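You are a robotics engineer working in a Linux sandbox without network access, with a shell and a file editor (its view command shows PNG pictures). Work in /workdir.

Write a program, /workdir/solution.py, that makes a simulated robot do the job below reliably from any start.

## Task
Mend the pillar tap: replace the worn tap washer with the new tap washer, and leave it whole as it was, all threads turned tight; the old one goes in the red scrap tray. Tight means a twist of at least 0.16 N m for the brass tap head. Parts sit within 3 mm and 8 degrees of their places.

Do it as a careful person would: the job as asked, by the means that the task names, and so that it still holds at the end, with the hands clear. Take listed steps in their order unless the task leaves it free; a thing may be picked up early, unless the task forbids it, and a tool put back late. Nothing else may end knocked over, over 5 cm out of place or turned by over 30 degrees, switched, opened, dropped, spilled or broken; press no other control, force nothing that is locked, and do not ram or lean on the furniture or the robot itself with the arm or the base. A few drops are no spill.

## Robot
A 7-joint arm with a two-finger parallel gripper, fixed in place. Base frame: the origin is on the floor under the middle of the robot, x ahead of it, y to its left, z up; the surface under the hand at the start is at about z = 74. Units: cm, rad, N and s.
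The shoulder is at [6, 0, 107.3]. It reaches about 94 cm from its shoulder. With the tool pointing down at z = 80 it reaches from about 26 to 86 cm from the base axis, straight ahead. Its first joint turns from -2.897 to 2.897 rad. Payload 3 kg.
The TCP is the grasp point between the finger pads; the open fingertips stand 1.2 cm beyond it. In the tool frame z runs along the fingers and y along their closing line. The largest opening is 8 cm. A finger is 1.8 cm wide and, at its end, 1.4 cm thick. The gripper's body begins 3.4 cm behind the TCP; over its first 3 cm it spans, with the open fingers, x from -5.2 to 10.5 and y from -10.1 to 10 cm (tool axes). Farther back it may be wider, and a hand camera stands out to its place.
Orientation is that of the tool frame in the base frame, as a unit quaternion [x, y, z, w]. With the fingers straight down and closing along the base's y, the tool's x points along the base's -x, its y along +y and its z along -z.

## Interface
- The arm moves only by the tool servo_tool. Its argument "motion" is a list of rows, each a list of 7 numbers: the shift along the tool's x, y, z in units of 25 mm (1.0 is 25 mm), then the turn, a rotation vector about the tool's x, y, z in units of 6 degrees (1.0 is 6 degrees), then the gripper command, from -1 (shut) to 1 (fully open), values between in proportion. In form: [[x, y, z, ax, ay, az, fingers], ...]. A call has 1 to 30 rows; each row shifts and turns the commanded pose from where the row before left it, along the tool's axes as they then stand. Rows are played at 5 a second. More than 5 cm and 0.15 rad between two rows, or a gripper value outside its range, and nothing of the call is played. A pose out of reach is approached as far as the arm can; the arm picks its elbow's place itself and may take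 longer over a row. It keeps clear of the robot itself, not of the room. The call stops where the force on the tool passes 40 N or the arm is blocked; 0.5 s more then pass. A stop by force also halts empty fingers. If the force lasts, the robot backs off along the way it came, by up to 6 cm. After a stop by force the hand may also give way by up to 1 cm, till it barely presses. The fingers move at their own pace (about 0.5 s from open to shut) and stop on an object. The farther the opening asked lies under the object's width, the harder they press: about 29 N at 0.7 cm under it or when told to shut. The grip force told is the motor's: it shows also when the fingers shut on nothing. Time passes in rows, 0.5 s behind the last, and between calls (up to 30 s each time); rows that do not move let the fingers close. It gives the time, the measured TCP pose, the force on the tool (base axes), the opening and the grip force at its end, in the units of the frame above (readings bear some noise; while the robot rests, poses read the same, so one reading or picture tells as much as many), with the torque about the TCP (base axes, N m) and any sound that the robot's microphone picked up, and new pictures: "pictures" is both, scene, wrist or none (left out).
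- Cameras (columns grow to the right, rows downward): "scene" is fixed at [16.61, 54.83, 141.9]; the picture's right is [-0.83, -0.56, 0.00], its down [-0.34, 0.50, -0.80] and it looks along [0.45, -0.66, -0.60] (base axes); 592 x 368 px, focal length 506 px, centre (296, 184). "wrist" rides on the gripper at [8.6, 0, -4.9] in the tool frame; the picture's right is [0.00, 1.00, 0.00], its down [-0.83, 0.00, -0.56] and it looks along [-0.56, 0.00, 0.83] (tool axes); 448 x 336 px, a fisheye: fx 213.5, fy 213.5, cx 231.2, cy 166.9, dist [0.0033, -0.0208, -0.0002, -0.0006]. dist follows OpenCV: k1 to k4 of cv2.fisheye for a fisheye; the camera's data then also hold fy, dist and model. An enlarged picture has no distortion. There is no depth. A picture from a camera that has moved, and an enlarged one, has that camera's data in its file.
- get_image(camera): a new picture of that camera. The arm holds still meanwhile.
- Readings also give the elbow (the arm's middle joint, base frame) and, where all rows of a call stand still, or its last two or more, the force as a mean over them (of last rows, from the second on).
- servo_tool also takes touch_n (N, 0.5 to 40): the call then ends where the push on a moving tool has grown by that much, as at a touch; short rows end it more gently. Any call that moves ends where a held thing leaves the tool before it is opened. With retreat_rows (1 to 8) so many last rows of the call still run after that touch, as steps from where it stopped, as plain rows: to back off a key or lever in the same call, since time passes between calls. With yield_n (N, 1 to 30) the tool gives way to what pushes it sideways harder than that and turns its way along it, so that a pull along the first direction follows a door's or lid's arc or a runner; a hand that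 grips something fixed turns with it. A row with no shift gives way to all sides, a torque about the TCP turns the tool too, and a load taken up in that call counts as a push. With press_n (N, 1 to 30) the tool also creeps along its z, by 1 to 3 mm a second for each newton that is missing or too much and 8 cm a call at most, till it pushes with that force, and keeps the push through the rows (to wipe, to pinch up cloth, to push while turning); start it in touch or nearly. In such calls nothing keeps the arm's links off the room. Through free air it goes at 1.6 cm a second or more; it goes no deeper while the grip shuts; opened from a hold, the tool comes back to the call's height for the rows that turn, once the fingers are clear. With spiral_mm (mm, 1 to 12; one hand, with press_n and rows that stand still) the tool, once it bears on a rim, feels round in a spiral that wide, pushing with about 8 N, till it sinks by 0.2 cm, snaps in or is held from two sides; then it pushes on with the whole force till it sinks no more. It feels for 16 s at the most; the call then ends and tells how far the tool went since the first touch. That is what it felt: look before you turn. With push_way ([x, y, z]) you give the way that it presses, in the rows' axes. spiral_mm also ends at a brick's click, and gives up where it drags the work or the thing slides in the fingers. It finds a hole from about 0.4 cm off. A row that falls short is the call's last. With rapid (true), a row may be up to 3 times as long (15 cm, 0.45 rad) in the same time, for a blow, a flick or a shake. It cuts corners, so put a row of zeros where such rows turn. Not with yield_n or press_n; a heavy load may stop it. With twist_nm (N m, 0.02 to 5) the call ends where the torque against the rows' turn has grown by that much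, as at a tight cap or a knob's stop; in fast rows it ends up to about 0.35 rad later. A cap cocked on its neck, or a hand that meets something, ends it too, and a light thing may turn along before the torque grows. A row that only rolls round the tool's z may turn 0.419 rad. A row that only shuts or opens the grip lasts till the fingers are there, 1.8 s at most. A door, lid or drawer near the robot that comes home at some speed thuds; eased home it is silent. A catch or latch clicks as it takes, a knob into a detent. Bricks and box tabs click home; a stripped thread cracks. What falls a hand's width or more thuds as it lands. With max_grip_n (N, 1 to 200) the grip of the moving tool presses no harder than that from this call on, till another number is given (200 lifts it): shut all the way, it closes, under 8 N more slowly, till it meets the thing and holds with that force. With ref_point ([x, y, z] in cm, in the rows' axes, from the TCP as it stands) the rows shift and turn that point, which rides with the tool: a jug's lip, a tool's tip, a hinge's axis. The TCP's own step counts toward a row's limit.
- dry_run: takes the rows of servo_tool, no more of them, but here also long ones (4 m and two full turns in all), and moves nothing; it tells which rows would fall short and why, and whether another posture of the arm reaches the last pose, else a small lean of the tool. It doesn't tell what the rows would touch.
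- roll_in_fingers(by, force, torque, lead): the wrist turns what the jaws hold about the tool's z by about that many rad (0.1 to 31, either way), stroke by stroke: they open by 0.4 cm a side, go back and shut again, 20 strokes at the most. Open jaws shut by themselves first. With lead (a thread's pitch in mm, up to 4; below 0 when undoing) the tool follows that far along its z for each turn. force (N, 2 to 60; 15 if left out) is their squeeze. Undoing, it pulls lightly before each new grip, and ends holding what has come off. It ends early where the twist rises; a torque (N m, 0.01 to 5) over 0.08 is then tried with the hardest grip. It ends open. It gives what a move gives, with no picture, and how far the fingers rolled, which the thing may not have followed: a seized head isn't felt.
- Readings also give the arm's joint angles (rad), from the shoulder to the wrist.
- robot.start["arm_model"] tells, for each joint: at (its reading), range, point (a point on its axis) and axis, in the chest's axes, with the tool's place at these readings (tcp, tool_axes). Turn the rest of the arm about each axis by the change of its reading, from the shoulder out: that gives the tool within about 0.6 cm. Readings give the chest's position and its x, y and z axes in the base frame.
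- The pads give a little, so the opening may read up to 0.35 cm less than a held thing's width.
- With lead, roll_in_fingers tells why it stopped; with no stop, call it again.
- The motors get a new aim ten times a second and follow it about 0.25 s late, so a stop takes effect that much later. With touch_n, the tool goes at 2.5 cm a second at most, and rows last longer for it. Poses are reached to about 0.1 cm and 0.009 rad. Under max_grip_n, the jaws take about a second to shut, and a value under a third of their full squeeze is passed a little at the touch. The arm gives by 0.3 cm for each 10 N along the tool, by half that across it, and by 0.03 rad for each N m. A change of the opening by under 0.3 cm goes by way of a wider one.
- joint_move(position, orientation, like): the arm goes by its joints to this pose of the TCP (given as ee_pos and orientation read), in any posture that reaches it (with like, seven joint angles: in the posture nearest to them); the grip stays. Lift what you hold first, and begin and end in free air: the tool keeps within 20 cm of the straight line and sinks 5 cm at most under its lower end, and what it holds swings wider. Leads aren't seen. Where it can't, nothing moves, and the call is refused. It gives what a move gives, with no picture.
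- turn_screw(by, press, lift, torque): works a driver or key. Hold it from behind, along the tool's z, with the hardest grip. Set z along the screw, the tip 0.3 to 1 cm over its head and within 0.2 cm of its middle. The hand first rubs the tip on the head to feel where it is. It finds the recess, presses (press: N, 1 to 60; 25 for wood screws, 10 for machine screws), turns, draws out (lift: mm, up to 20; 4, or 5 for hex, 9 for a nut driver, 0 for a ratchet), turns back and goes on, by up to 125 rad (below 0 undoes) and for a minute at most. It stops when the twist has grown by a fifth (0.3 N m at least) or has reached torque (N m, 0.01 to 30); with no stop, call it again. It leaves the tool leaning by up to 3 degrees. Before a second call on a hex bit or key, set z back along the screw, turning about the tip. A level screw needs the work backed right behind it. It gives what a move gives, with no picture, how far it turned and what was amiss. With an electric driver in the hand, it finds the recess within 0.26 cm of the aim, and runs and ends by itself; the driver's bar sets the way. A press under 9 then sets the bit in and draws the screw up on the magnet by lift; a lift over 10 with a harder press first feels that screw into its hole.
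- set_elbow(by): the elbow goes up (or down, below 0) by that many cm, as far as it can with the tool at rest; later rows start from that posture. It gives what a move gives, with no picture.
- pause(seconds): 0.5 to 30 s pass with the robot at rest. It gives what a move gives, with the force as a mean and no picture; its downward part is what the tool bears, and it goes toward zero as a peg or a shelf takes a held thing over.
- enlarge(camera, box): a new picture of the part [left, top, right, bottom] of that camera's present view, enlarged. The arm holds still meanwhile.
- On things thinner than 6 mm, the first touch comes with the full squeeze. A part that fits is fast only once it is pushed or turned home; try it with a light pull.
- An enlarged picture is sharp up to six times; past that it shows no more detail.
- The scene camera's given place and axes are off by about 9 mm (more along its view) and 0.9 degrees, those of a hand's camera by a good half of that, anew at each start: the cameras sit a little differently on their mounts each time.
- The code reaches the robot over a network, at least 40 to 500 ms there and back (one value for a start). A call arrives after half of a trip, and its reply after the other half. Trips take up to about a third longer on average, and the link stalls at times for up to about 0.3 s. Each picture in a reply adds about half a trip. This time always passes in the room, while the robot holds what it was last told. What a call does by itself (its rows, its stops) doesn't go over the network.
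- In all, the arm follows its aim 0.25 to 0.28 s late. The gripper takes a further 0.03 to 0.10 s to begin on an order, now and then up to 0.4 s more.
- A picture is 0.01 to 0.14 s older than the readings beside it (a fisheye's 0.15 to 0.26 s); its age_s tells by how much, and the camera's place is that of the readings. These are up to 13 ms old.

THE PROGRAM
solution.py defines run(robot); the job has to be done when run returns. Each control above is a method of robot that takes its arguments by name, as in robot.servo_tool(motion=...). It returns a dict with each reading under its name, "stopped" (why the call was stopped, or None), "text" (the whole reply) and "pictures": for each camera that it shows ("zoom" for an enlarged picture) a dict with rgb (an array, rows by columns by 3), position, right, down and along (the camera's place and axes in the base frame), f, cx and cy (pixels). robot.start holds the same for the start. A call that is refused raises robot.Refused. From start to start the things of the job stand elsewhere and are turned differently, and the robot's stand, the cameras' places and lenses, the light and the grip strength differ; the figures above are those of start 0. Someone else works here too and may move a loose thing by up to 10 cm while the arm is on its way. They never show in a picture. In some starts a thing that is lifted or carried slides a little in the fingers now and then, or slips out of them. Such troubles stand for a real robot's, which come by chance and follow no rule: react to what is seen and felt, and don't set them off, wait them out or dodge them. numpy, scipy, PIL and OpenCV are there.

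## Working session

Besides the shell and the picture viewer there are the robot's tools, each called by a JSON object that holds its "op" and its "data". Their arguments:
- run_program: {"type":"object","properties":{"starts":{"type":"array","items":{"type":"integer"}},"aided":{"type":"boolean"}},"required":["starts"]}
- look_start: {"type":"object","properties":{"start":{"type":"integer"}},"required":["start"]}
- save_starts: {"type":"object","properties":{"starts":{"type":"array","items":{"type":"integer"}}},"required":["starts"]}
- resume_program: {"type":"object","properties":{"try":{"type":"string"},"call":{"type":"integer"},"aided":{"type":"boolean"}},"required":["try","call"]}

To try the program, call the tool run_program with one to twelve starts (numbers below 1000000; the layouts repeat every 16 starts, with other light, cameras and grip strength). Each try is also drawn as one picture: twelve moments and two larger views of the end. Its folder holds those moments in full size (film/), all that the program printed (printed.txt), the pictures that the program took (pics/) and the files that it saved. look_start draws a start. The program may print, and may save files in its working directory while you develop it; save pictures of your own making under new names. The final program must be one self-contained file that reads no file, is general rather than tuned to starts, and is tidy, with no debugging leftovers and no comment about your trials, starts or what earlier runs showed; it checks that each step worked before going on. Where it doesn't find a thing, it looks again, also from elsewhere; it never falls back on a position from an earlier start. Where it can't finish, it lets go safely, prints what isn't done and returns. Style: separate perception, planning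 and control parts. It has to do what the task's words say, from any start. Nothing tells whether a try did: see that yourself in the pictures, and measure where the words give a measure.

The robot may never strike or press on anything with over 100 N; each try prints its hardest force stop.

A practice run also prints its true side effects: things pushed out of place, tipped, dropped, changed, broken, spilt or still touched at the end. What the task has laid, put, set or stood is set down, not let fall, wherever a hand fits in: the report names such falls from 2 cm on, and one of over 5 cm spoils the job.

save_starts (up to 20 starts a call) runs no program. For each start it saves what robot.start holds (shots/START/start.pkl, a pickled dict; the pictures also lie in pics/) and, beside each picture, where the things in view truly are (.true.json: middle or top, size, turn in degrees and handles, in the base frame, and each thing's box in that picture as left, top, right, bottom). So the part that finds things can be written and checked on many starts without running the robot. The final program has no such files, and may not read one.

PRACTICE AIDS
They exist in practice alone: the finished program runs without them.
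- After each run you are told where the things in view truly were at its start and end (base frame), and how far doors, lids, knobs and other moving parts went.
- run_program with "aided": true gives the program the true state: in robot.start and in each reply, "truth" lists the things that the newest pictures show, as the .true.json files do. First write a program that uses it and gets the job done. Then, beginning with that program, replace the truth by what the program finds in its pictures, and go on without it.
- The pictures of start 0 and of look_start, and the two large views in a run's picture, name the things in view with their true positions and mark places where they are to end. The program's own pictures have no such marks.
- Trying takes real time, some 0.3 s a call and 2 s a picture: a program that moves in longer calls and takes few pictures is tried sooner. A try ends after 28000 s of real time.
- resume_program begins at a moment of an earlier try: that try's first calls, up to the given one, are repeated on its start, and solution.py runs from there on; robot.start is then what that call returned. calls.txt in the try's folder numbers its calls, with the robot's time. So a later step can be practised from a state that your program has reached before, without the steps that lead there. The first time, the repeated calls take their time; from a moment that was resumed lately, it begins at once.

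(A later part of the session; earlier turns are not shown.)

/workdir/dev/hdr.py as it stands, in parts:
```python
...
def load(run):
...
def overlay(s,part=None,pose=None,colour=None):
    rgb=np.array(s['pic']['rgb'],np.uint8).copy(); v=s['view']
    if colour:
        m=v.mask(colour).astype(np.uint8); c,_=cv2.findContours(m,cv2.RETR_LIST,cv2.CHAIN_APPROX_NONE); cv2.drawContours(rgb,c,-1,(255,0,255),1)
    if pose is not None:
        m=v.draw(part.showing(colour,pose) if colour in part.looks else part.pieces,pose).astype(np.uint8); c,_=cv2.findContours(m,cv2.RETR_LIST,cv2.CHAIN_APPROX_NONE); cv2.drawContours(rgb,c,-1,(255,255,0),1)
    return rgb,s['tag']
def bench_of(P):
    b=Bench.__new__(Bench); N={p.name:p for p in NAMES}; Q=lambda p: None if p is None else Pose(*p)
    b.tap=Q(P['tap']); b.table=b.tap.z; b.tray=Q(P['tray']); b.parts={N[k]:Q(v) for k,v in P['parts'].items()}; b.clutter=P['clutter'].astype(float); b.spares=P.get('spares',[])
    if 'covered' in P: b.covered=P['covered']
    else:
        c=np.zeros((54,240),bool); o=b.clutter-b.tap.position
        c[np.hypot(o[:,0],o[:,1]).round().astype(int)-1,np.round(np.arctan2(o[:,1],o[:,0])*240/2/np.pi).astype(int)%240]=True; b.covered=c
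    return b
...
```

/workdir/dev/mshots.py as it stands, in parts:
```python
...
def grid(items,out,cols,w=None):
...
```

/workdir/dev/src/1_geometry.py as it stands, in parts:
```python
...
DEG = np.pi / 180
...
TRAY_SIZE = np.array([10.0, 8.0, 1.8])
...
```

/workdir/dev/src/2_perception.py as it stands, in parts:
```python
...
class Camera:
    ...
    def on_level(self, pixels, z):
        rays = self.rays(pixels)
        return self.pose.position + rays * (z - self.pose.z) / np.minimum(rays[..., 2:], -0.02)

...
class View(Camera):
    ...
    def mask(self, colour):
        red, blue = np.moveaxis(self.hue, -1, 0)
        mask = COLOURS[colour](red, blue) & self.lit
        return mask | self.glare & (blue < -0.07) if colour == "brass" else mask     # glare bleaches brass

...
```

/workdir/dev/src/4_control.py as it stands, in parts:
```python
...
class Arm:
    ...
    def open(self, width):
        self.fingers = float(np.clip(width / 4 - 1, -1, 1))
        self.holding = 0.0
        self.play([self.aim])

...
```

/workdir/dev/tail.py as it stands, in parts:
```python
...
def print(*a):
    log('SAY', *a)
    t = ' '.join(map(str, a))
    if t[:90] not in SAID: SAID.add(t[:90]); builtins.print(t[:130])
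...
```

```bash
cd /workdir && sed -n 300,545p dev/src/5_job.py; cat dev/tail.py dev/x_drop2.py
```

```text
            pose = standing(pose.place(part.grip_height * UP) - part.grip_height * UP, pose.yaw)
            pose = nearest_turn(part, pose, bench.parts[part].yaw)
        bench.parts[part] = pose
        return True

    def confirm(self, part, test, fault):
        if not test(self.locate(part)):
            raise Mishap(f"the {part.name} {fault}")

    def in_tray(self, pose):
        return self.bench.over_tray(pose.place(WORN.middle), -0.8) and pose.z < self.bench.table + 2

    def in_thread(self, pose):
        seat = self.bench.tap.position + HEAD.seat * UP
        return gap(pose.position, seat) < 0.4 and pose.z - seat[2] < 0.75

    def check_still(self, part, pose):
        """Makes sure that a part is still at the pose that was measured.

        One look from close by can mislead, so a pose that was doubted and has been measured again is believed.
        """
        middle = pose.place(part.middle)
        if self.bench.on_tap(part, pose) or any(np.linalg.norm(middle - place) < 0.2 for place in self.doubted):
            return
        view = self.eyes.close_up(middle, part.size + 1)
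        outlines = Outlines(part, [view], middle, part.size + 0.5, blind=self.bench.screens(part))
        now = outlines.fit(pose, np.array([0.1, 0.1, 0.01, 0.01, 0.01, 0.02]), softness=FINE)
        least = 0.2 if part is HANDLE and pose.tilt > np.pi / 2 else 0.5    # bare chrome mirrors the fingers
        shift = np.linalg.norm(view.project(now.place(part.middle)) - view.project(middle)) / view.scale(middle)
        if outlines.match(now) < least or shift > 0.3:
            self.doubted.append(middle)
            raise Mishap(f"the {part.name} has moved")

    def check_grip(self):
        """Looks how the held part sits in the fingers now."""
        part = self.held
        if self.lean is not None:
            return
        view = self.eyes.close_up((self.arm.pose @ self.grip).place(part.middle), part.size + 1.5)
        seen = estimate_grip(part, view, self.arm.pose, self.grip)
        if np.linalg.norm(seen.place(part.points) - self.grip.place(part.points), axis=1).max() > 0.25:
            self.grip = seen

    # ---- handling

    def travel(self, goal):
        arm = self.arm
        load = self.grip.place(self.held.points) if self.held else None
        pace = 2.5 if self.held else 4.0
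        for pose in self.bench.route(arm.aim, goal, arm.width if self.held else 4 * arm.fingers + 4, load):
            shift, turn = np.abs(pose.position - arm.aim.position).max(), np.abs(pose.axes - arm.aim.axes).max()
            if shift > 0.01 or turn > 1e-3:
                arm.move(pose, pace)
                if arm.mind_elbow():
                    arm.move(pose, pace)

    def pick_up(self, part, pose):
        """Lifts a part by whatever grip will do; the last of them may brush a leaflet that the part lies against."""
        bench = self.bench
        for grips in (bench.grasps, bench.pinches, bench.grabs, functools.partial(bench.grabs, give=2.5)):
            if self.take(part, pose, grips(part, pose)):
                return
        self.foiled = []
        raise Impasse(f"the hand doesn't fit round the {part.name}")

    def fetch(self, part, pose, goal=None):
        """Lifts a part by its proper grip; one that lies or is hemmed in is first stood in the open."""
        for _ in range(5):
            if self.take(part, pose, self.bench.grasps(part, pose, goal)):
                return
            self.pick_up(part, pose)
            self.park()
            pose = self.locate(part)
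        raise Mishap(f"the {part.name} can't be stood up")

    def take(self, part, pose, grasps):
        """Lifts a part by the first of these grips that the arm reaches, if there is one."""
        for grasp in grasps:
            if not any(alike(grasp.tool, tool) for tool in self.foiled) and self.arm.comes_down_to(grasp.tool):
                self.grasp(part, pose, grasp)
                self.lift()
                return True
        return False

    def grasp(self, part, pose, grasp):
        arm, tool = self.arm, grasp.tool
        clear = part.heights(pose).max() + 0.8 - lowest_corner(finger_boxes(grasp.opening), tool)
        self.travel(tool.shifted((clear + 1.5) * UP))
        arm.open(grasp.opening)
        self.check_still(part, pose)
        arm.settle(tool.shifted(clear * UP))
        if arm.move(tool, pace=0.4, touch_n=5):
            arm.settle(tool)
        elif arm.pose.z > tool.z + 0.3:
            self.foiled.append(tool)
            arm.move(arm.aim.shifted(clear * UP), pace=1.0)
            raise Mishap(f"the fingers met something on their way to the {part.name}")
        self.check_still(part, pose)
        self.shut_on(part, pose, grasp)

    def shut_on(self, part, pose, grasp):
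        arm = self.arm
        miss = grasp.tool.local(arm.pose.position) * [part is not HANDLE, 0, 1]    # the pads centre the part
        arm.close(part.squeeze)
        if not arm.holding or abs(arm.width - (grasp.width or arm.width)) > 0.3:
            self.foiled.append(grasp.tool)
            arm.open(max(open_width(arm.width), grasp.opening))
            raise Mishap(f"the fingers didn't shut on the {part.name}")
        self.held, self.grip = part, (grasp.tool.inverse() @ pose).shifted(-miss)
        self.lean = None if grasp.width else tool_angles(grasp.tool)[1]
        self.bench.parts.pop(part, None)

    def lift(self):
        """Draws the held part straight up, slowly while it may still be in the tap."""
        arm = self.arm
        pose = arm.aim @ self.grip
        if self.bench.on_tap(self.held, pose):
            top = {HANDLE: HEAD.seat + HEAD.height, HEAD: WORN.seat + WORN.height}.get(self.held, RIM_TOP)
            arm.move(arm.aim.shifted(max(0.5, self.bench.table + top + 0.5 - pose.z) * UP), pace=0.3)
        arm.move(arm.aim.shifted(1.5 * UP), pace=1.0)

    def lifts_freely(self):
        """A light pull; the tool stays where it was if the held part is fast."""
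        arm = self.arm
        start = arm.aim
        if arm.move(start.shifted(0.5 * UP), pace=0.1, touch_n=4.5):
            return True
        arm.move(start)
        return False

    def release(self):
        arm, part = self.arm, self.held
        pose = self.bench.parts[part] = arm.pose @ self.grip
        self.held = None
        self.dropped.discard(part)
        arm.open(open_width(arm.width))
        arm.move(arm.aim.lifted_to(max(arm.aim.z + 1, part.heights(pose).max() + 2.5)), pace=1.5)
        if pose.tilt > 6 * DEG or self.lean is not None:
            self.lost[part] = pose.place(part.middle)

    def park(self):
        """Puts the held part on a free spot of the table."""
        spots = self.bench.free_spots(self.arm.aim.position)
        if self.lean is not None or best_pitch(self.held, self.grip)[0] > 1:
            spots = spots[gap(spots, self.arm.aim.position) > 7]     # it won't be easier to stand up where it lay
        while len(spots):
            spot = spots[0]
            if self.set_down(spot, lambda: self.is_bare(spot)):
                return
            spots = spots[gap(spots, spot) > 5]
        raise Mishap("the table has no free spot")

    def is_bare(self, spot):
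        """Whether the hand's camera shows bare table round a spot, as far as it sees."""
        view = self.eyes.overview()
        points = spot + np.vstack([ring(2.0), ring(4.0)])
        hidden = ~view.heeded([(self.arm.pose @ self.grip).place(self.held.points)])
        return view.marked(view.mask("table") | hidden | ~view.lit, points, outside=True).mean() > 0.9

    def set_down(self, spot, still_free):
        """Lowers the held part till it touches, and lets go. Returns False where the spot won't do."""
        arm, part = self.arm, self.held
        for looked in (False, True):
            options = self.bench.set_downs(part, self.grip, arm.width, spot, self.lean)
            tool = next(filter(arm.comes_down_to, options), None)
            if tool is None:
                return False
            self.travel(tool.shifted(7 * UP))
            if not looked:
                self.check_grip()
        if not still_free():
            return False
        arm.move(tool.shifted(2.5 * UP), pace=1.5)
        reserve = 1.0 + max(0, lowest_corner(finger_boxes(arm.width), tool) - spot[2])
        for _ in range(3):       # a touch that comes early must come again before it is believed
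            if arm.move(tool.shifted(-reserve * UP), pace=0.2, touch_n=2.5):
                raise Mishap(f"the {part.name} didn't come down on anything")
            if arm.pose.z < tool.z + 0.4:
                break
        self.release()
        return True

    def offer(self, home, depth):
        """Brings the held part just over its place in the tap, into which it goes by depth."""
        part = self.held
        self.travel((home @ self.grip.inverse()).shifted((depth + 2.5) * UP))
        self.check_grip()
        tool = home @ self.grip.inverse()
        upright = -tool.axes[2, 2] > np.cos(8 * DEG)
        if not upright or np.linalg.norm(home.local(tool.position) - part.grip_height * UP) > 0.7:
            raise Mishap(f"the {part.name} has shifted in the fingers")
        self.arm.settle(tool.shifted((depth + 0.4) * UP))

    def push_home(self, home, within):
        """Presses the held part gently into the tap, till its foot is within so much of its home."""
        for options in ({}, {}, {"spiral_mm": 4}):
            self.arm.press(4, **options)
            if (self.arm.pose @ self.grip).z - home.z < within:
                return
        raise Mishap(f"the {self.held.name} doesn't go into its place")

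    def grip_hexagon(self, pose, turn):
        """Grips the head where it sits in the tap, with the wrist near a turn from the line of the arm."""
        arm = self.arm
        grasp = proper_grasp(HEAD, nearest_turn(HEAD, pose, bearing(pose.position) + turn))
        if self.held is None:
            self.grasp(HEAD, pose, grasp)
        else:
            self.held = None
            self.bench.parts[HEAD] = pose
            arm.open(grasp.opening)
            arm.move(grasp.tool, turn=0.4)
            arm.settle(grasp.tool)
            self.shut_on(HEAD, pose, grasp)
        return grasp.tool

    def unscrew(self, pose):
        """Undoes the head by half turns, till a light pull lifts it."""
        for _ in range(12):
            tool = self.grip_hexagon(pose, -40 * DEG)
            self.arm.move(screwed(tool, 179.9 * DEG), turn=0.2)
            pose = screwed(pose, np.pi)
            if self.lifts_freely():
                return
        raise Mishap("the head doesn't come out")

    def screw_in(self, pose):
        """Runs the head in by half turns till it bites, then tightens it degree by degree."""
        arm = self.arm
        for _ in range(12):
            tool = self.grip_hexagon(pose, 140 * DEG)
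            if not arm.move(screwed(tool, -179.9 * DEG), turn=0.15, twist_nm=0.1):
                break
            pose = screwed(pose, -np.pi)
        for _ in range(35):
            arm.move(arm.aim.turned(-1.5 * DEG * UP))
            if arm.reading["wrist_torque"][2] > TIGHT:
                return
        raise Mishap("the head doesn't come tight")


def run(robot):
    Job(robot).run()


# ------------------------------------------------------------------ dev only
import builtins, pickle, time, traceback, base64
np.set_printoptions(precision=2, suppress=True, linewidth=220)
LOG = open('log.txt', 'w')
MAXCALLS = 1100; TRUTH = {}; SHOTS = []; CALLS = [0]
NAMES = {HANDLE: ('cross handle', 45), HEAD: ('brass tap head', 90), WORN: ('worn tap washer', 0), NEW: ('new tap washer', 0)}
def log(*a): builtins.print(*a, file=LOG, flush=True)
SAID = set()
def print(*a):
    log('SAY', *a)
    t = ' '.join(map(str, a))
    if t[:90] not in SAID: SAID.add(t[:90]); builtins.print(t[:130])
class Spy:
    def __init__(s, r): s.r = r; s.last = s.start = r.start; s.Refused = r.Refused
    def __getattr__(s, name):
        def call(**k):
            CALLS[0] += 1
            if CALLS[0] > MAXCALLS: raise RuntimeError('too many calls')
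            l = getattr(s.r, name)(**k)
            if l.get('ee_pos') is not None: s.last = l
            for t in l.get('truth', []):
                if 'centre' in t: TRUTH[t['name']] = t
            for c, p in (l.get('pictures') or {}).items():
                SHOTS.append(dict(pic=p, tag=f'{CALLS[0]} {c}', K=dict(TRUTH), w=s.last['width'], p=s.last['ee_pos'], q=s.last['orientation']))
            opts = {a: b for a, b in k.items() if a != 'motion'}
            if name == 'servo_tool':
                P = Pose(l['ee_pos'], Rotation.from_quat(l['orientation']).as_matrix())
                heard = [x for x in l['text'].split('\n') if x.startswith('heard')]
                log(f"  {CALLS[0]} n={len(k['motion'])} {opts or ''} p={P.position} a={(tool_angles(P)/DEG).round(1)} F={l['force']} Tz={l['wrist_torque'][2]} w={l['width']} g={l['finger_force']} q={np.array(l['joint angles'])} e={l['elbow'][2]}" + ' OOR' * ('out of reach' in l['text']), (l['stopped'] or '')[:70], *heard)
            elif name == 'dry_run': log(f"  {CALLS[0]} dry", l['text'][:400].replace('\n', ' | '))
            return l
        return call
def against(part, pose):
    t = TRUTH.get(NAMES[part][0])
    if pose is None or t is None: return ''
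    return f"err={pose.place(part.middle) - t['centre']} tilt={pose.tilt/DEG:.1f}/{t['tilt']} dyaw={wrapped(pose.yaw - (t['yaw'] + NAMES[part][1]) * DEG, part.symmetry)/DEG:.1f}"
def wrap(owner, name, after):
    f = owner[name] if isinstance(owner, dict) else getattr(owner, name)
    def g(*a, **k):
        t0 = time.process_time(); r = f(*a, **k); after(r, time.process_time() - t0, *a); return r
    owner.__setitem__(name, g) if isinstance(owner, dict) else setattr(owner, name, g)
class LM(list):
    def __getitem__(s, i): v = max(s, default=0); s.clear(); return v
LASTMATCH = LM()
wrap(Outlines, 'match', lambda r, t, *a: LASTMATCH.append(r))
_still = Job.check_still
def still(job, *a):
    try: _still(job, *a)
    finally: m = LASTMATCH[0]; m and log(f'  still {m:.2f}')
Job.check_still = still
_grasp = Job.grasp
def grasp(job, part, pose, g):
    if g.width != part.grip_width or g.tool.tilt < 3: log('PINCH' if g.width else f'GRAB open {g.opening:.1f}', part.name, 'at', pose.local(g.tool.position), 'angles', tool_angles(g.tool) / DEG, 'then', np.array(best_pitch(part, g.tool.inverse() @ pose)) / [1, DEG])
    _grasp(job, part, pose, g)
Job.grasp = grasp
wrap(globals(), 'upright_handle', lambda r, t, *a: r and log(f'ESTc handle at call {CALLS[0]}', r.position, against(HANDLE, r), f'match=1.00 {t:.1f}s'))
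for _n in ('track_pose', 'search_pose'): wrap(globals(), _n, lambda r, t, part, *a, _n=_n: log(f'EST{_n[0]} {part.name} at call {CALLS[0]}', None if r is None else r.position, against(part, r), f'match={LASTMATCH[0]:.2f} {t:.1f}s'))
def _grip(r, t, part, view, tool, grip):
    log(f'GRIP {part.name} at call {CALLS[0]}', None if r is None else f"shift={r.place(part.middle) - grip.place(part.middle)} swing={Rotation.from_matrix(r.axes @ grip.axes.T).as_rotvec()/DEG}", 'new', r and against(part, tool @ r), 'old', against(part, tool @ grip), f'match={LASTMATCH[0]:.2f} {t:.1f}s')
wrap(globals(), 'estimate_grip', _grip)
wrap(globals(), 'calibrate', lambda r, t, s, c: log('CAL', len(s), r[0].position, Rotation.from_matrix(r[0].axes).as_rotvec() / DEG, 'cap', r[1], 'true', TRUTH.get('cross handle', {}).get('centre'), f'misfit {r[2]:.3f}'))
def pack(job):
    P = lambda p: None if p is None else (p.position, p.axes)
    b = job.bench
    return dict(call=CALLS[0], aim=P(job.arm.aim), fingers=job.arm.fingers, holding=job.arm.holding, hues=job.eyes.hues, mount=P(job.eyes.mounts['wrist']), on_tool=P(job.eyes.on_tool),
                lens={k: (v if k != 'rgb' else None) for k, v in job.eyes.lens.items()}, homes={k.name: P(v) for k, v in job.homes.items()}, lost={k.name: v for k, v in job.lost.items()},
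                held=job.held and job.held.name, grip=P(job.grip), tap=P(b.tap), tray=P(b.tray), parts={k.name: P(v) for k, v in b.parts.items()}, covered=b.covered, spares=b.spares, clutter=b.clutter.astype(np.float16))
def unpack(robot, s):
    P = lambda p: None if p is None else Pose(*p); N = {p.name: p for p in NAMES}
    job = Job.__new__(Job); job.troubles = (Mishap, robot.Refused); CALLS[0] = s['call']
    job.arm = a = Arm.__new__(Arm); a.robot = robot; a.reading = robot.start; a.aim = P(s['aim']); a.fingers = s['fingers']; a.holding = s['holding'] and robot.start['width']
    job.eyes = e = Eyes.__new__(Eyes); e.robot, e.arm = robot, a; e.lens = dict(s['lens'], rgb=np.zeros((336, 448, 3))); e.on_tool = P(s['on_tool']); e.hues = s['hues']; e.mounts = dict(scene=Pose([0, 0, 0]), wrist=P(s['mount']))
    job.bench = b = Bench.__new__(Bench); b.tap = P(s['tap']); b.table = b.tap.z; b.tray = P(s['tray']); b.parts = {N[k]: P(v) for k, v in s['parts'].items()}; b.spares = s.get('spares', []); b.covered = s['covered'] if 'covered' in s else cover(b, s); b.clutter = s['clutter'].astype(float)
    job.homes = {N[k]: P(v) for k, v in s['homes'].items()}; job.lost = {N[k]: v for k, v in s['lost'].items()}; job.held = s['held'] and N[s['held']]; job.grip = P(s['grip'])
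    for k, v in vars(FRESH).items():
        if k[0] != '_': vars(job).setdefault(k, v)
    return job
class FRESH: foiled = []; doubted = []; lean = None; dropped = set(); rethreads = 0
def cover(b, s):
    c = np.zeros((54, 240), bool); o = s['clutter'].astype(float) - b.tap.position
    c[np.hypot(o[:, 0], o[:, 1]).round().astype(int) - 1, np.round(np.arctan2(o[:, 1], o[:, 0]) * 240 / 2 / np.pi).astype(int) % 240] = True
    return c
POINTS = []; SKIP = []
_empty = Job.empty_hand; _persist = Job.persist; STEP = ['']
def persist(job, name, step):
    if SKIP:
        if name != SKIP[0]: return True
        SKIP.clear()
    STEP[0] = name; return _persist(job, name, step)
def empty_hand(job):
    if job.bench is not None:
        POINTS.append(dict(pack(job), step=STEP[0])); log(f'STEP {STEP[0]} POINT call={CALLS[0]} t={job.arm.reading["t"]}')
    _empty(job)
Job.persist = persist; Job.empty_hand = empty_hand
STATE = None; EXPERIMENT = None
def run(robot):
    spy = Spy(robot)
    try:
        if STATE:
            s = pickle.loads(base64.b64decode(STATE)); job = unpack(spy, s); SKIP.append(s['step'])
        else: job = Job(spy)
        EXPERIMENT(job) if EXPERIMENT else job.run()
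    except Exception:
        log(traceback.format_exc()); print(traceback.format_exc()[-150:])
    pickle.dump(POINTS, open('points.pkl', 'wb')); pickle.dump(SHOTS, open('shots.pkl', 'wb'))
MAXCALLS = 2200
def EXPERIMENT(job):
    rng = np.random.default_rng(int(np.asarray(job.arm.robot.start['pictures']['wrist']['rgb']).sum()))
    left = {p: 2 for p in NAMES}; travel = job.travel; arm = job.arm
    def risky(goal):
        part = job.held
        if part is None or not left[part]: return travel(goal)
        b = job.bench; off = gap(arm.aim.position, b.tap.position) < 3; on = gap(goal.position, b.tap.position) < 3
        if off == on or rng.random() > 0.75: return travel(goal)
        left[part] -= 1
        top, end, _ = b.route(arm.aim, goal, arm.width, job.grip.place(part.points))
        path = [top] + between(top, end, 0.5, 1); share = rng.choice([0, 0, 0.03, 0.06, 0.1, 0.2, 0.3, 0.5]); share = share if off else 1 - share
        arm.move(top, 2.5)
        arm.move(path[int(share * (len(path) - 1))].turned(rng.normal(0, 3, 3) * DEG * [1, 1, 0]), 2.5)
        arm.fingers = (arm.width + 0.45) / 4 - 1; arm.holding = 0
        arm.move(path[int(min(1, share + rng.uniform(0, 0.3)) * (len(path) - 1))], 2.5)
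        arm.rest(1.0)
        log('DROP', part.name, 'off' if off else 'on', 'share', share, 'call', CALLS[0])
        raise Mishap('let go')
    job.travel = risky
    job.run()
```

```bash
cd /workdir && cat dev/hdr.py dev/cases.py c.sh l.sh; cat tmp/d4.py tmp/d5.py; ls runs/043_start7; grep -n "SAY\|DROP\|STEP" runs/043_start7/log.txt | cut -c1-150
```

```text
import sys,pickle,glob,numpy as np
sys.path.insert(0,'/workdir/dev')
exec(''.join(open(f).read() for f in sorted(glob.glob('/workdir/dev/src/[1-3]_*.py'))))
from mshots import grid
np.set_printoptions(precision=2, suppress=True, linewidth=220)
NAMES = {HANDLE: ('cross handle', 45), HEAD: ('brass tap head', 90), WORN: ('worn tap washer', 0), NEW: ('new tap washer', 0)}
def load(run):
    d=sorted(glob.glob(f'/workdir/runs/{run}*'),key=len)[0]
    S=pickle.load(open(d+'/shots.pkl','rb')); P=pickle.load(open(d+'/points.pkl','rb'))[-1]
    for s in S:
        cam='scene' if 'scene' in s['tag'] else 'wrist'
        s['view']=View(s['pic'],P['hues'][cam],Pose(*P['mount']) if cam=='wrist' else Pose([0,0,0]))
        s['call']=int(s['tag'].split()[0])
        if s.get('p') is not None: s['tool']=Pose(s['p'],Rotation.from_quat(s['q']).as_matrix())
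    for s in S:
        if 'tool' in s and 'scene' not in s['tag']: s['view'].mark_hand(s['tool'],s.get('w',0.0))
    return S,P
def overlay(s,part=None,pose=None,colour=None):
    rgb=np.array(s['pic']['rgb'],np.uint8).copy(); v=s['view']
    if colour:
        m=v.mask(colour).astype(np.uint8); c,_=cv2.findContours(m,cv2.RETR_LIST,cv2.CHAIN_APPROX_NONE); cv2.drawContours(rgb,c,-1,(255,0,255),1)
    if pose is not None:
        m=v.draw(part.showing(colour,pose) if colour in part.looks else part.pieces,pose).astype(np.uint8); c,_=cv2.findContours(m,cv2.RETR_LIST,cv2.CHAIN_APPROX_NONE); cv2.drawContours(rgb,c,-1,(255,255,0),1)
    return rgb,s['tag']
def bench_of(P):
    b=Bench.__new__(Bench); N={p.name:p for p in NAMES}; Q=lambda p: None if p is None else Pose(*p)
    b.tap=Q(P['tap']); b.table=b.tap.z; b.tray=Q(P['tray']); b.parts={N[k]:Q(v) for k,v in P['parts'].items()}; b.clutter=P['clutter'].astype(float); b.spares=P.get('spares',[])
    if 'covered' in P: b.covered=P['covered']
    else:
        c=np.zeros((54,240),bool); o=b.clutter-b.tap.position
        c[np.hypot(o[:,0],o[:,1]).round().astype(int)-1,np.round(np.arctan2(o[:,1],o[:,0])*240/2/np.pi).astype(int)%240]=True; b.covered=c
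    return b
def outline(rgb,mask,col):
    c,_=cv2.findContours(mask.astype(np.uint8),cv2.RETR_LIST,cv2.CHAIN_APPROX_NONE); cv2.drawContours(rgb,c,-1,col,1); return rgb
import json
from PIL import Image
def pics(run,kind='',lo=0,hi=10**6):
    d=glob.glob(f'/workdir/runs/{run}*')[0]; out=[]
    for f in sorted(glob.glob(d+'/pics/*.png'),key=lambda f:int(f.split('/')[-1].split('_')[0])):
        n=int(f.split('/')[-1].split('_')[0])
        if kind in f.split('/')[-1] and lo<=n<=hi:
            p=json.load(open(f[:-3]+'json')); p['rgb']=np.array(Image.open(f).convert('RGB')); p['n']=n; out.append(p)
    return out
def plain(run):
    """views (by picture number), mount and bench of a run without logging"""
    ps=pics(run); d=glob.glob(f'/workdir/runs/{run}*')[0]
    kind={int(f.split('/')[-1].split('_')[0]):f.split('_')[-1][:-4] for f in glob.glob(d+'/pics/*.png')}
    w=[p for p in ps if 'dist' in p]; hue=table_hue(w[0]['rgb']); I=Pose([0,0,0])
    V={p['n']:View(p,hue,I) for p in ps if 'dist' in p or kind[p['n']]=='zoom'}
    for p in ps:
        if p['n'] in V and ('dist' in p or kind[p['n']]=='zoom'): V[p['n']].rgb=p['rgb']
    ns=sorted(V); iz=[i for i,n in enumerate(ns) if V[n].fisheye is None][0]
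    views=[V[n] for n in ns[iz-3:iz]]; cap=find_cap(views); S=[]
    for n in ns[iz:iz+10]:
        px=cap_pixel(V[n],at_height(cap,89.15))
        if px is not None: S.append((V[n],px))
    m,cap,mis=calibrate(S,cap); m,cap,mis=calibrate(S,cap)
    for v in V.values(): v.remount(m)
    foot=cap-CAP_TOP*UP; views=[V[ns[1]]]+views
    return V,m,Bench(standing(foot,find_spout(views,foot)),views),views
ON_TOOL=None
def tool_of(v,run_on_tool): return v.told@run_on_tool.inverse()
exec(open('/workdir/dev/hdr.py').read())
import time
def views_of(c):
    P=c['P']; out=[]
    for pic,p,q,w in c['pics']:
        v=View(pic,P['hues']['wrist'],Pose(*P['mount'])); v.mark_hand(Pose(p,Rotation.from_quat(q).as_matrix()),w); v.rgb=np.array(pic['rgb'],np.uint8); out.append(v)
    return out
def err(c,part,pose):
    K=c['K']
    return 'None' if pose is None else f"err={pose.place(part.middle)-K['centre']} tilt={pose.tilt/DEG:.0f}/{K['tilt']} dyaw={wrapped(pose.yaw-(K['yaw']+NAMES[part][1])*DEG,part.symmetry)/DEG:.0f}"
#!/bin/bash
# c.sh RUN PATTERN BEFORE AFTER : compact context of the first match
grep -m${5:-1} -B$3 -A$4 "$2" runs/$1/log.txt | sed "s/stopped in row/row/; s/the force on the tool changed by as much as was.*/touch/; s/ Tz=[-0-9.]*//; s/ g=[-0-9.]*//; s/  */ /g" | cut -c1-${6:-170}
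#!/bin/bash
# l.sh RUNGLOB : summary lines of the logs
for d in runs/$1; do echo "== $d"; grep -v '^  ' $d/log.txt | cut -c1-${2:-200}; done
exec(open('dev/cases.py').read())
import re,os
from multiprocessing import Pool
cv2.setNumThreads(1)
N={p.name:p for p in NAMES}
def collect(d):
    run=d.split('/')[-1]; out=[]
    try: S,P=load(run)
    except Exception as e: return []
    PP=pickle.load(open(d+'/points.pkl','rb'))
    L=open(d+'/log.txt').read(); seen=[]; by={s['call']:i for i,s in enumerate(S)}
    for m in re.finditer(r'ESTs (.*?) at call (\d+) (None|\[.*?\]).*?match=(\S+)',L):
        c=int(m[2]); part=N[m[1]]; i=by[c]; a,z=S[i-1],S[i]
        K=z['K'].get(NAMES[part][0])
        if K is None: continue
        px=[np.array(s['pic']['rgb']).shape[1::-1] for s in (a,z)]
        aim,_=crossing([a['view'],z['view']],[np.array(p)/2 for p in px])
        key=(m[1],tuple(np.round(aim/2)),tuple(K['centre']))
        if key in seen: continue
        seen.append(key)
        Pc=dict([p for p in PP if p['call']<=c][-1]); Pc.setdefault('hues',P['hues'])
        out.append(dict(run=run,call=c,part=part.name,found=m[3]!='None',match=float(m[4]),K=K,aim=aim,d=np.linalg.norm(aim-K['centre']),pics=[(s['pic'],s['p'],s['q'],s['w']) for s in (a,z)],P=Pc))
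    return out
if __name__=='__main__':
    ds=[d for r in ('028','030','031','032','042') for d in sorted(glob.glob(f'/workdir/runs/{r}_start*'))]
    with Pool(4) as p: C=sum(p.map(collect,ds),[])
    pickle.dump(C,open('tmp/cases.pkl','wb')); print(len(C),{n:sum(c['part']==n for c in C) for n in N})
exec(open('dev/cases.py').read())
from multiprocessing import Pool
cv2.setNumThreads(1)
N={p.name:p for p in NAMES}
FAIR_MATCH=GOOD_MATCH=0.0
C=[c for c in pickle.load(open('tmp/cases.pkl','rb')) if c['match']>0.4]
def one(i):
    c=C[i]; part=N[c['part']]; b=bench_of(c['P']); V=views_of(c); near=c['aim']
    if b.in_tap(near): near=b.tap.position+(part.seat+part.middle[2])*UP
    b.parts.pop(part,None)
    pose=search_pose(part,V,b.grounds(part,near),b.screens(part,near))
    if pose is None: return None
    o=Outlines(part,V,pose.place(part.middle),part.size+.7,blind=b.screens(part,near))
    per=[min(o.overlap(pose,*m) for m in o.masks if m[0] is v) for v in V]
    e=np.linalg.norm(pose.place(part.middle)-c['K']['centre'])
    return c['run'],c['call'],c['part'],per,e,pose.tilt/DEG,c['K']['tilt']
if __name__=='__main__':
    print(len(C),flush=True)
    with Pool(2) as p: R=[r for r in p.map(one,range(len(C)),chunksize=4) if r]
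    pickle.dump(R,open('tmp/R.pkl','wb'))
    for name in N:
        T=[r for r in R if r[2]==name and r[4]<0.6 and abs(r[5]-r[6])<15]; F=[r for r in R if r[2]==name and r not in T]
        print(name,len(T),len(F))
        for r in sorted(T,key=lambda r:np.mean(r[3]))[:8]: print('  T',r[0],r[1],np.round(r[3],2),'%.1f %.0f/%d'%r[4:])
        for r in sorted(F,key=lambda r:-np.mean(r[3]))[:10]: print('  F',r[0],r[1],np.round(r[3],2),'%.1f %.0f/%d'%r[4:])
calls.txt
film
film.png
log.txt
pics
points.pkl
printed.txt
shots.pkl
solution.py
44:STEP take the handle off POINT call=58 t=70.7
76:STEP take the head out POINT call=97 t=130.9
149:DROP tap head off share 0.3 call 173
150:SAY While trying to take the head out: let go
151:STEP take the head out POINT call=173 t=258.7
173:SAY While trying to take the head out: the scrap tray isn't in sight
174:STEP take the head out POINT call=213 t=339.8
179:STEP put the worn washer in the scrap tray POINT call=220 t=353.0
201:DROP worn washer off share 0.5 call 245
202:SAY While trying to put the worn washer in the scrap tray: let go
203:STEP put the worn washer in the scrap tray POINT call=245 t=391.2
225:SAY While trying to put the worn washer in the scrap tray: the scrap tray isn't in sight
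226:STEP put the worn washer in the scrap tray POINT call=285 t=469.8
245:SAY While trying to put the worn washer in the scrap tray: the scrap tray isn't in sight
246:STEP put the worn washer in the scrap tray POINT call=320 t=539.8
265:SAY While trying to put the worn washer in the scrap tray: the scrap tray isn't in sight
266:STEP put the worn washer in the scrap tray POINT call=355 t=609.7
268:SAY Not done: put the worn washer in the scrap tray; put the new washer in; screw the head in tight; push the handle on; see that the worn washer 
```

```bash
cd /workdir && cat > tmp/g1.py <<'E'
exec(open('dev/hdr.py').read())
S,P=load('043_start7')
T=[s for s in S if 173<=s['call']<=213]
print([(s['call'],s['tag']) for s in T])
for s in T[-1:]:
    for k,v in s['K'].items(): print(k,v['centre'],v.get('tilt'),v.get('yaw'))
b=bench_of(P); print(b.tray.position,b.tray.yaw/DEG)
ims=[]
for s in T[:12]:
    ims.append(overlay(s,colour='red'))
    v=s['view']
    contours,_=cv2.findContours(v.mask("red").astype(np.uint8), cv2.RETR_EXTERNAL, cv2.CHAIN_APPROX_NONE)
    for contour in sorted(contours, key=len, reverse=True)[:2]:
        rim = v.on_level(contour[:, 0], b.table + 0.8 * TRAY_SIZE[2])[:, :2]
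        print(s['call'],np.round(np.hstack(cv2.minAreaRect(rim.astype(np.float32))),1))
grid(ims,'tmp/o.png',4,400)
E
python tmp/g1.py; sed -n 1,30p dev/mshots.py
```

```text
[(177, '177 wrist'), (180, '180 zoom'), (183, '183 zoom'), (185, '185 wrist'), (188, '188 wrist'), (190, '190 wrist'), (192, '192 wrist'), (194, '194 wrist'), (196, '196 wrist'), (198, '198 wrist'), (200, '200 wrist'), (204, '204 wrist'), (206, '206 wrist'), (208, '208 wrist'), (210, '210 wrist'), (212, '212 wrist'), (213, '213 scene')]
new tap washer [53.0, 17.7, 75.7] 0 -16.0
brass tap head [44.9, 3.3, 75.4] 103 0.0
cross handle [60.8, 26.9, 75.0] 0 -96.0
red scrap tray [49.8, 1.2, 74.9] 0 -117.0
tap leaflet [85.3, 12.4, 87.3] 0 -86.0
trap body [68.2, -24.5, 77.6] 0 0.0
worn tap washer [66.8, 9.0, 82.9] 0 -90.0
red seal [56.8, -25.5, 74.6] 0 -90.0
black sealing ring [57.8, -35.0, 75.2] 0 -90.0
seal rest [57.8, -35.0, 74.5] 0 -90.0
trap bottom [67.8, -35.0, 76.6] 0 -90.0
[49.87  1.05 74.02] 63.15821075439453
177 [ 57.5 -23.    0.4   1.6  46.9]
180 [51.3 15.3  0.3  0.9 62.4]
185 [-14.9 -60.5 105.1   9.4  50.5]
185 [-12.  -47.3  74.1   2.2  43.5]
188 [ 57.3 -25.7   2.5   0.6  63.4]
188 [ 54.2 -24.5   2.1   0.6  76.9]
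190 [-43.6 -93.7 170.9  46.9  54.9]
190 [-30.5 -30.2  36.2   6.7  28.6]
192 [-27.9  38.2   0.2   2.4  53.5]
192 [-25.5  34.6   0.7   0.  127.2]
194 [ 57.2 -25.9   3.3   1.4  34.3]
194 [ 55.6 -23.5   2.7   0.9  36.1]
196 [ -38.9 -107.4  157.6   31.8   54.4]
196 [  4.8 -23.7  19.    7.1  89.7]
198 [-19.7  41.3   1.1   6.4  59.5]
198 [110.4  -0.4   1.    1.5  74.7]
200 [ 54.8 -23.5   2.4   0.8  55.3]
200 [ 57.6 -25.    2.2   0.8  71.8]
204 [ -9.2 -38.3   7.8   2.4  83.4]
204 [-10.9 -47.4   4.8   0.3  61.1]
import sys,pickle,numpy as np
from PIL import Image,ImageDraw
def grid(items,out,cols,w=None):
    ims=[]
    for rgb,lab in items:
        i=Image.fromarray(np.asarray(rgb,np.uint8)).convert('RGB')
        if w: i=i.resize((w,int(i.height*w/i.width)),Image.LANCZOS)
        ImageDraw.Draw(i).text((3,3),lab,fill=(255,255,0)); ims.append(i)
    W=max(i.width for i in ims);H=max(i.height for i in ims)
    M=Image.new('RGB',(W*cols,H*((len(ims)+cols-1)//cols)))
    for k,i in enumerate(ims): M.paste(i,((k%cols)*W,(k//cols)*H))
    M.save(out)
if __name__=='__main__':
    s=pickle.load(open(sys.argv[1]+'/shots.pkl','rb'))
    idx=[int(x) for x in sys.argv[5:]] or range(len(s))
    grid([(s[i]['pic']['rgb'],f"{i} {s[i]['tag']}") for i in idx],sys.argv[2],int(sys.argv[3]),int(sys.argv[4]) or None)
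```

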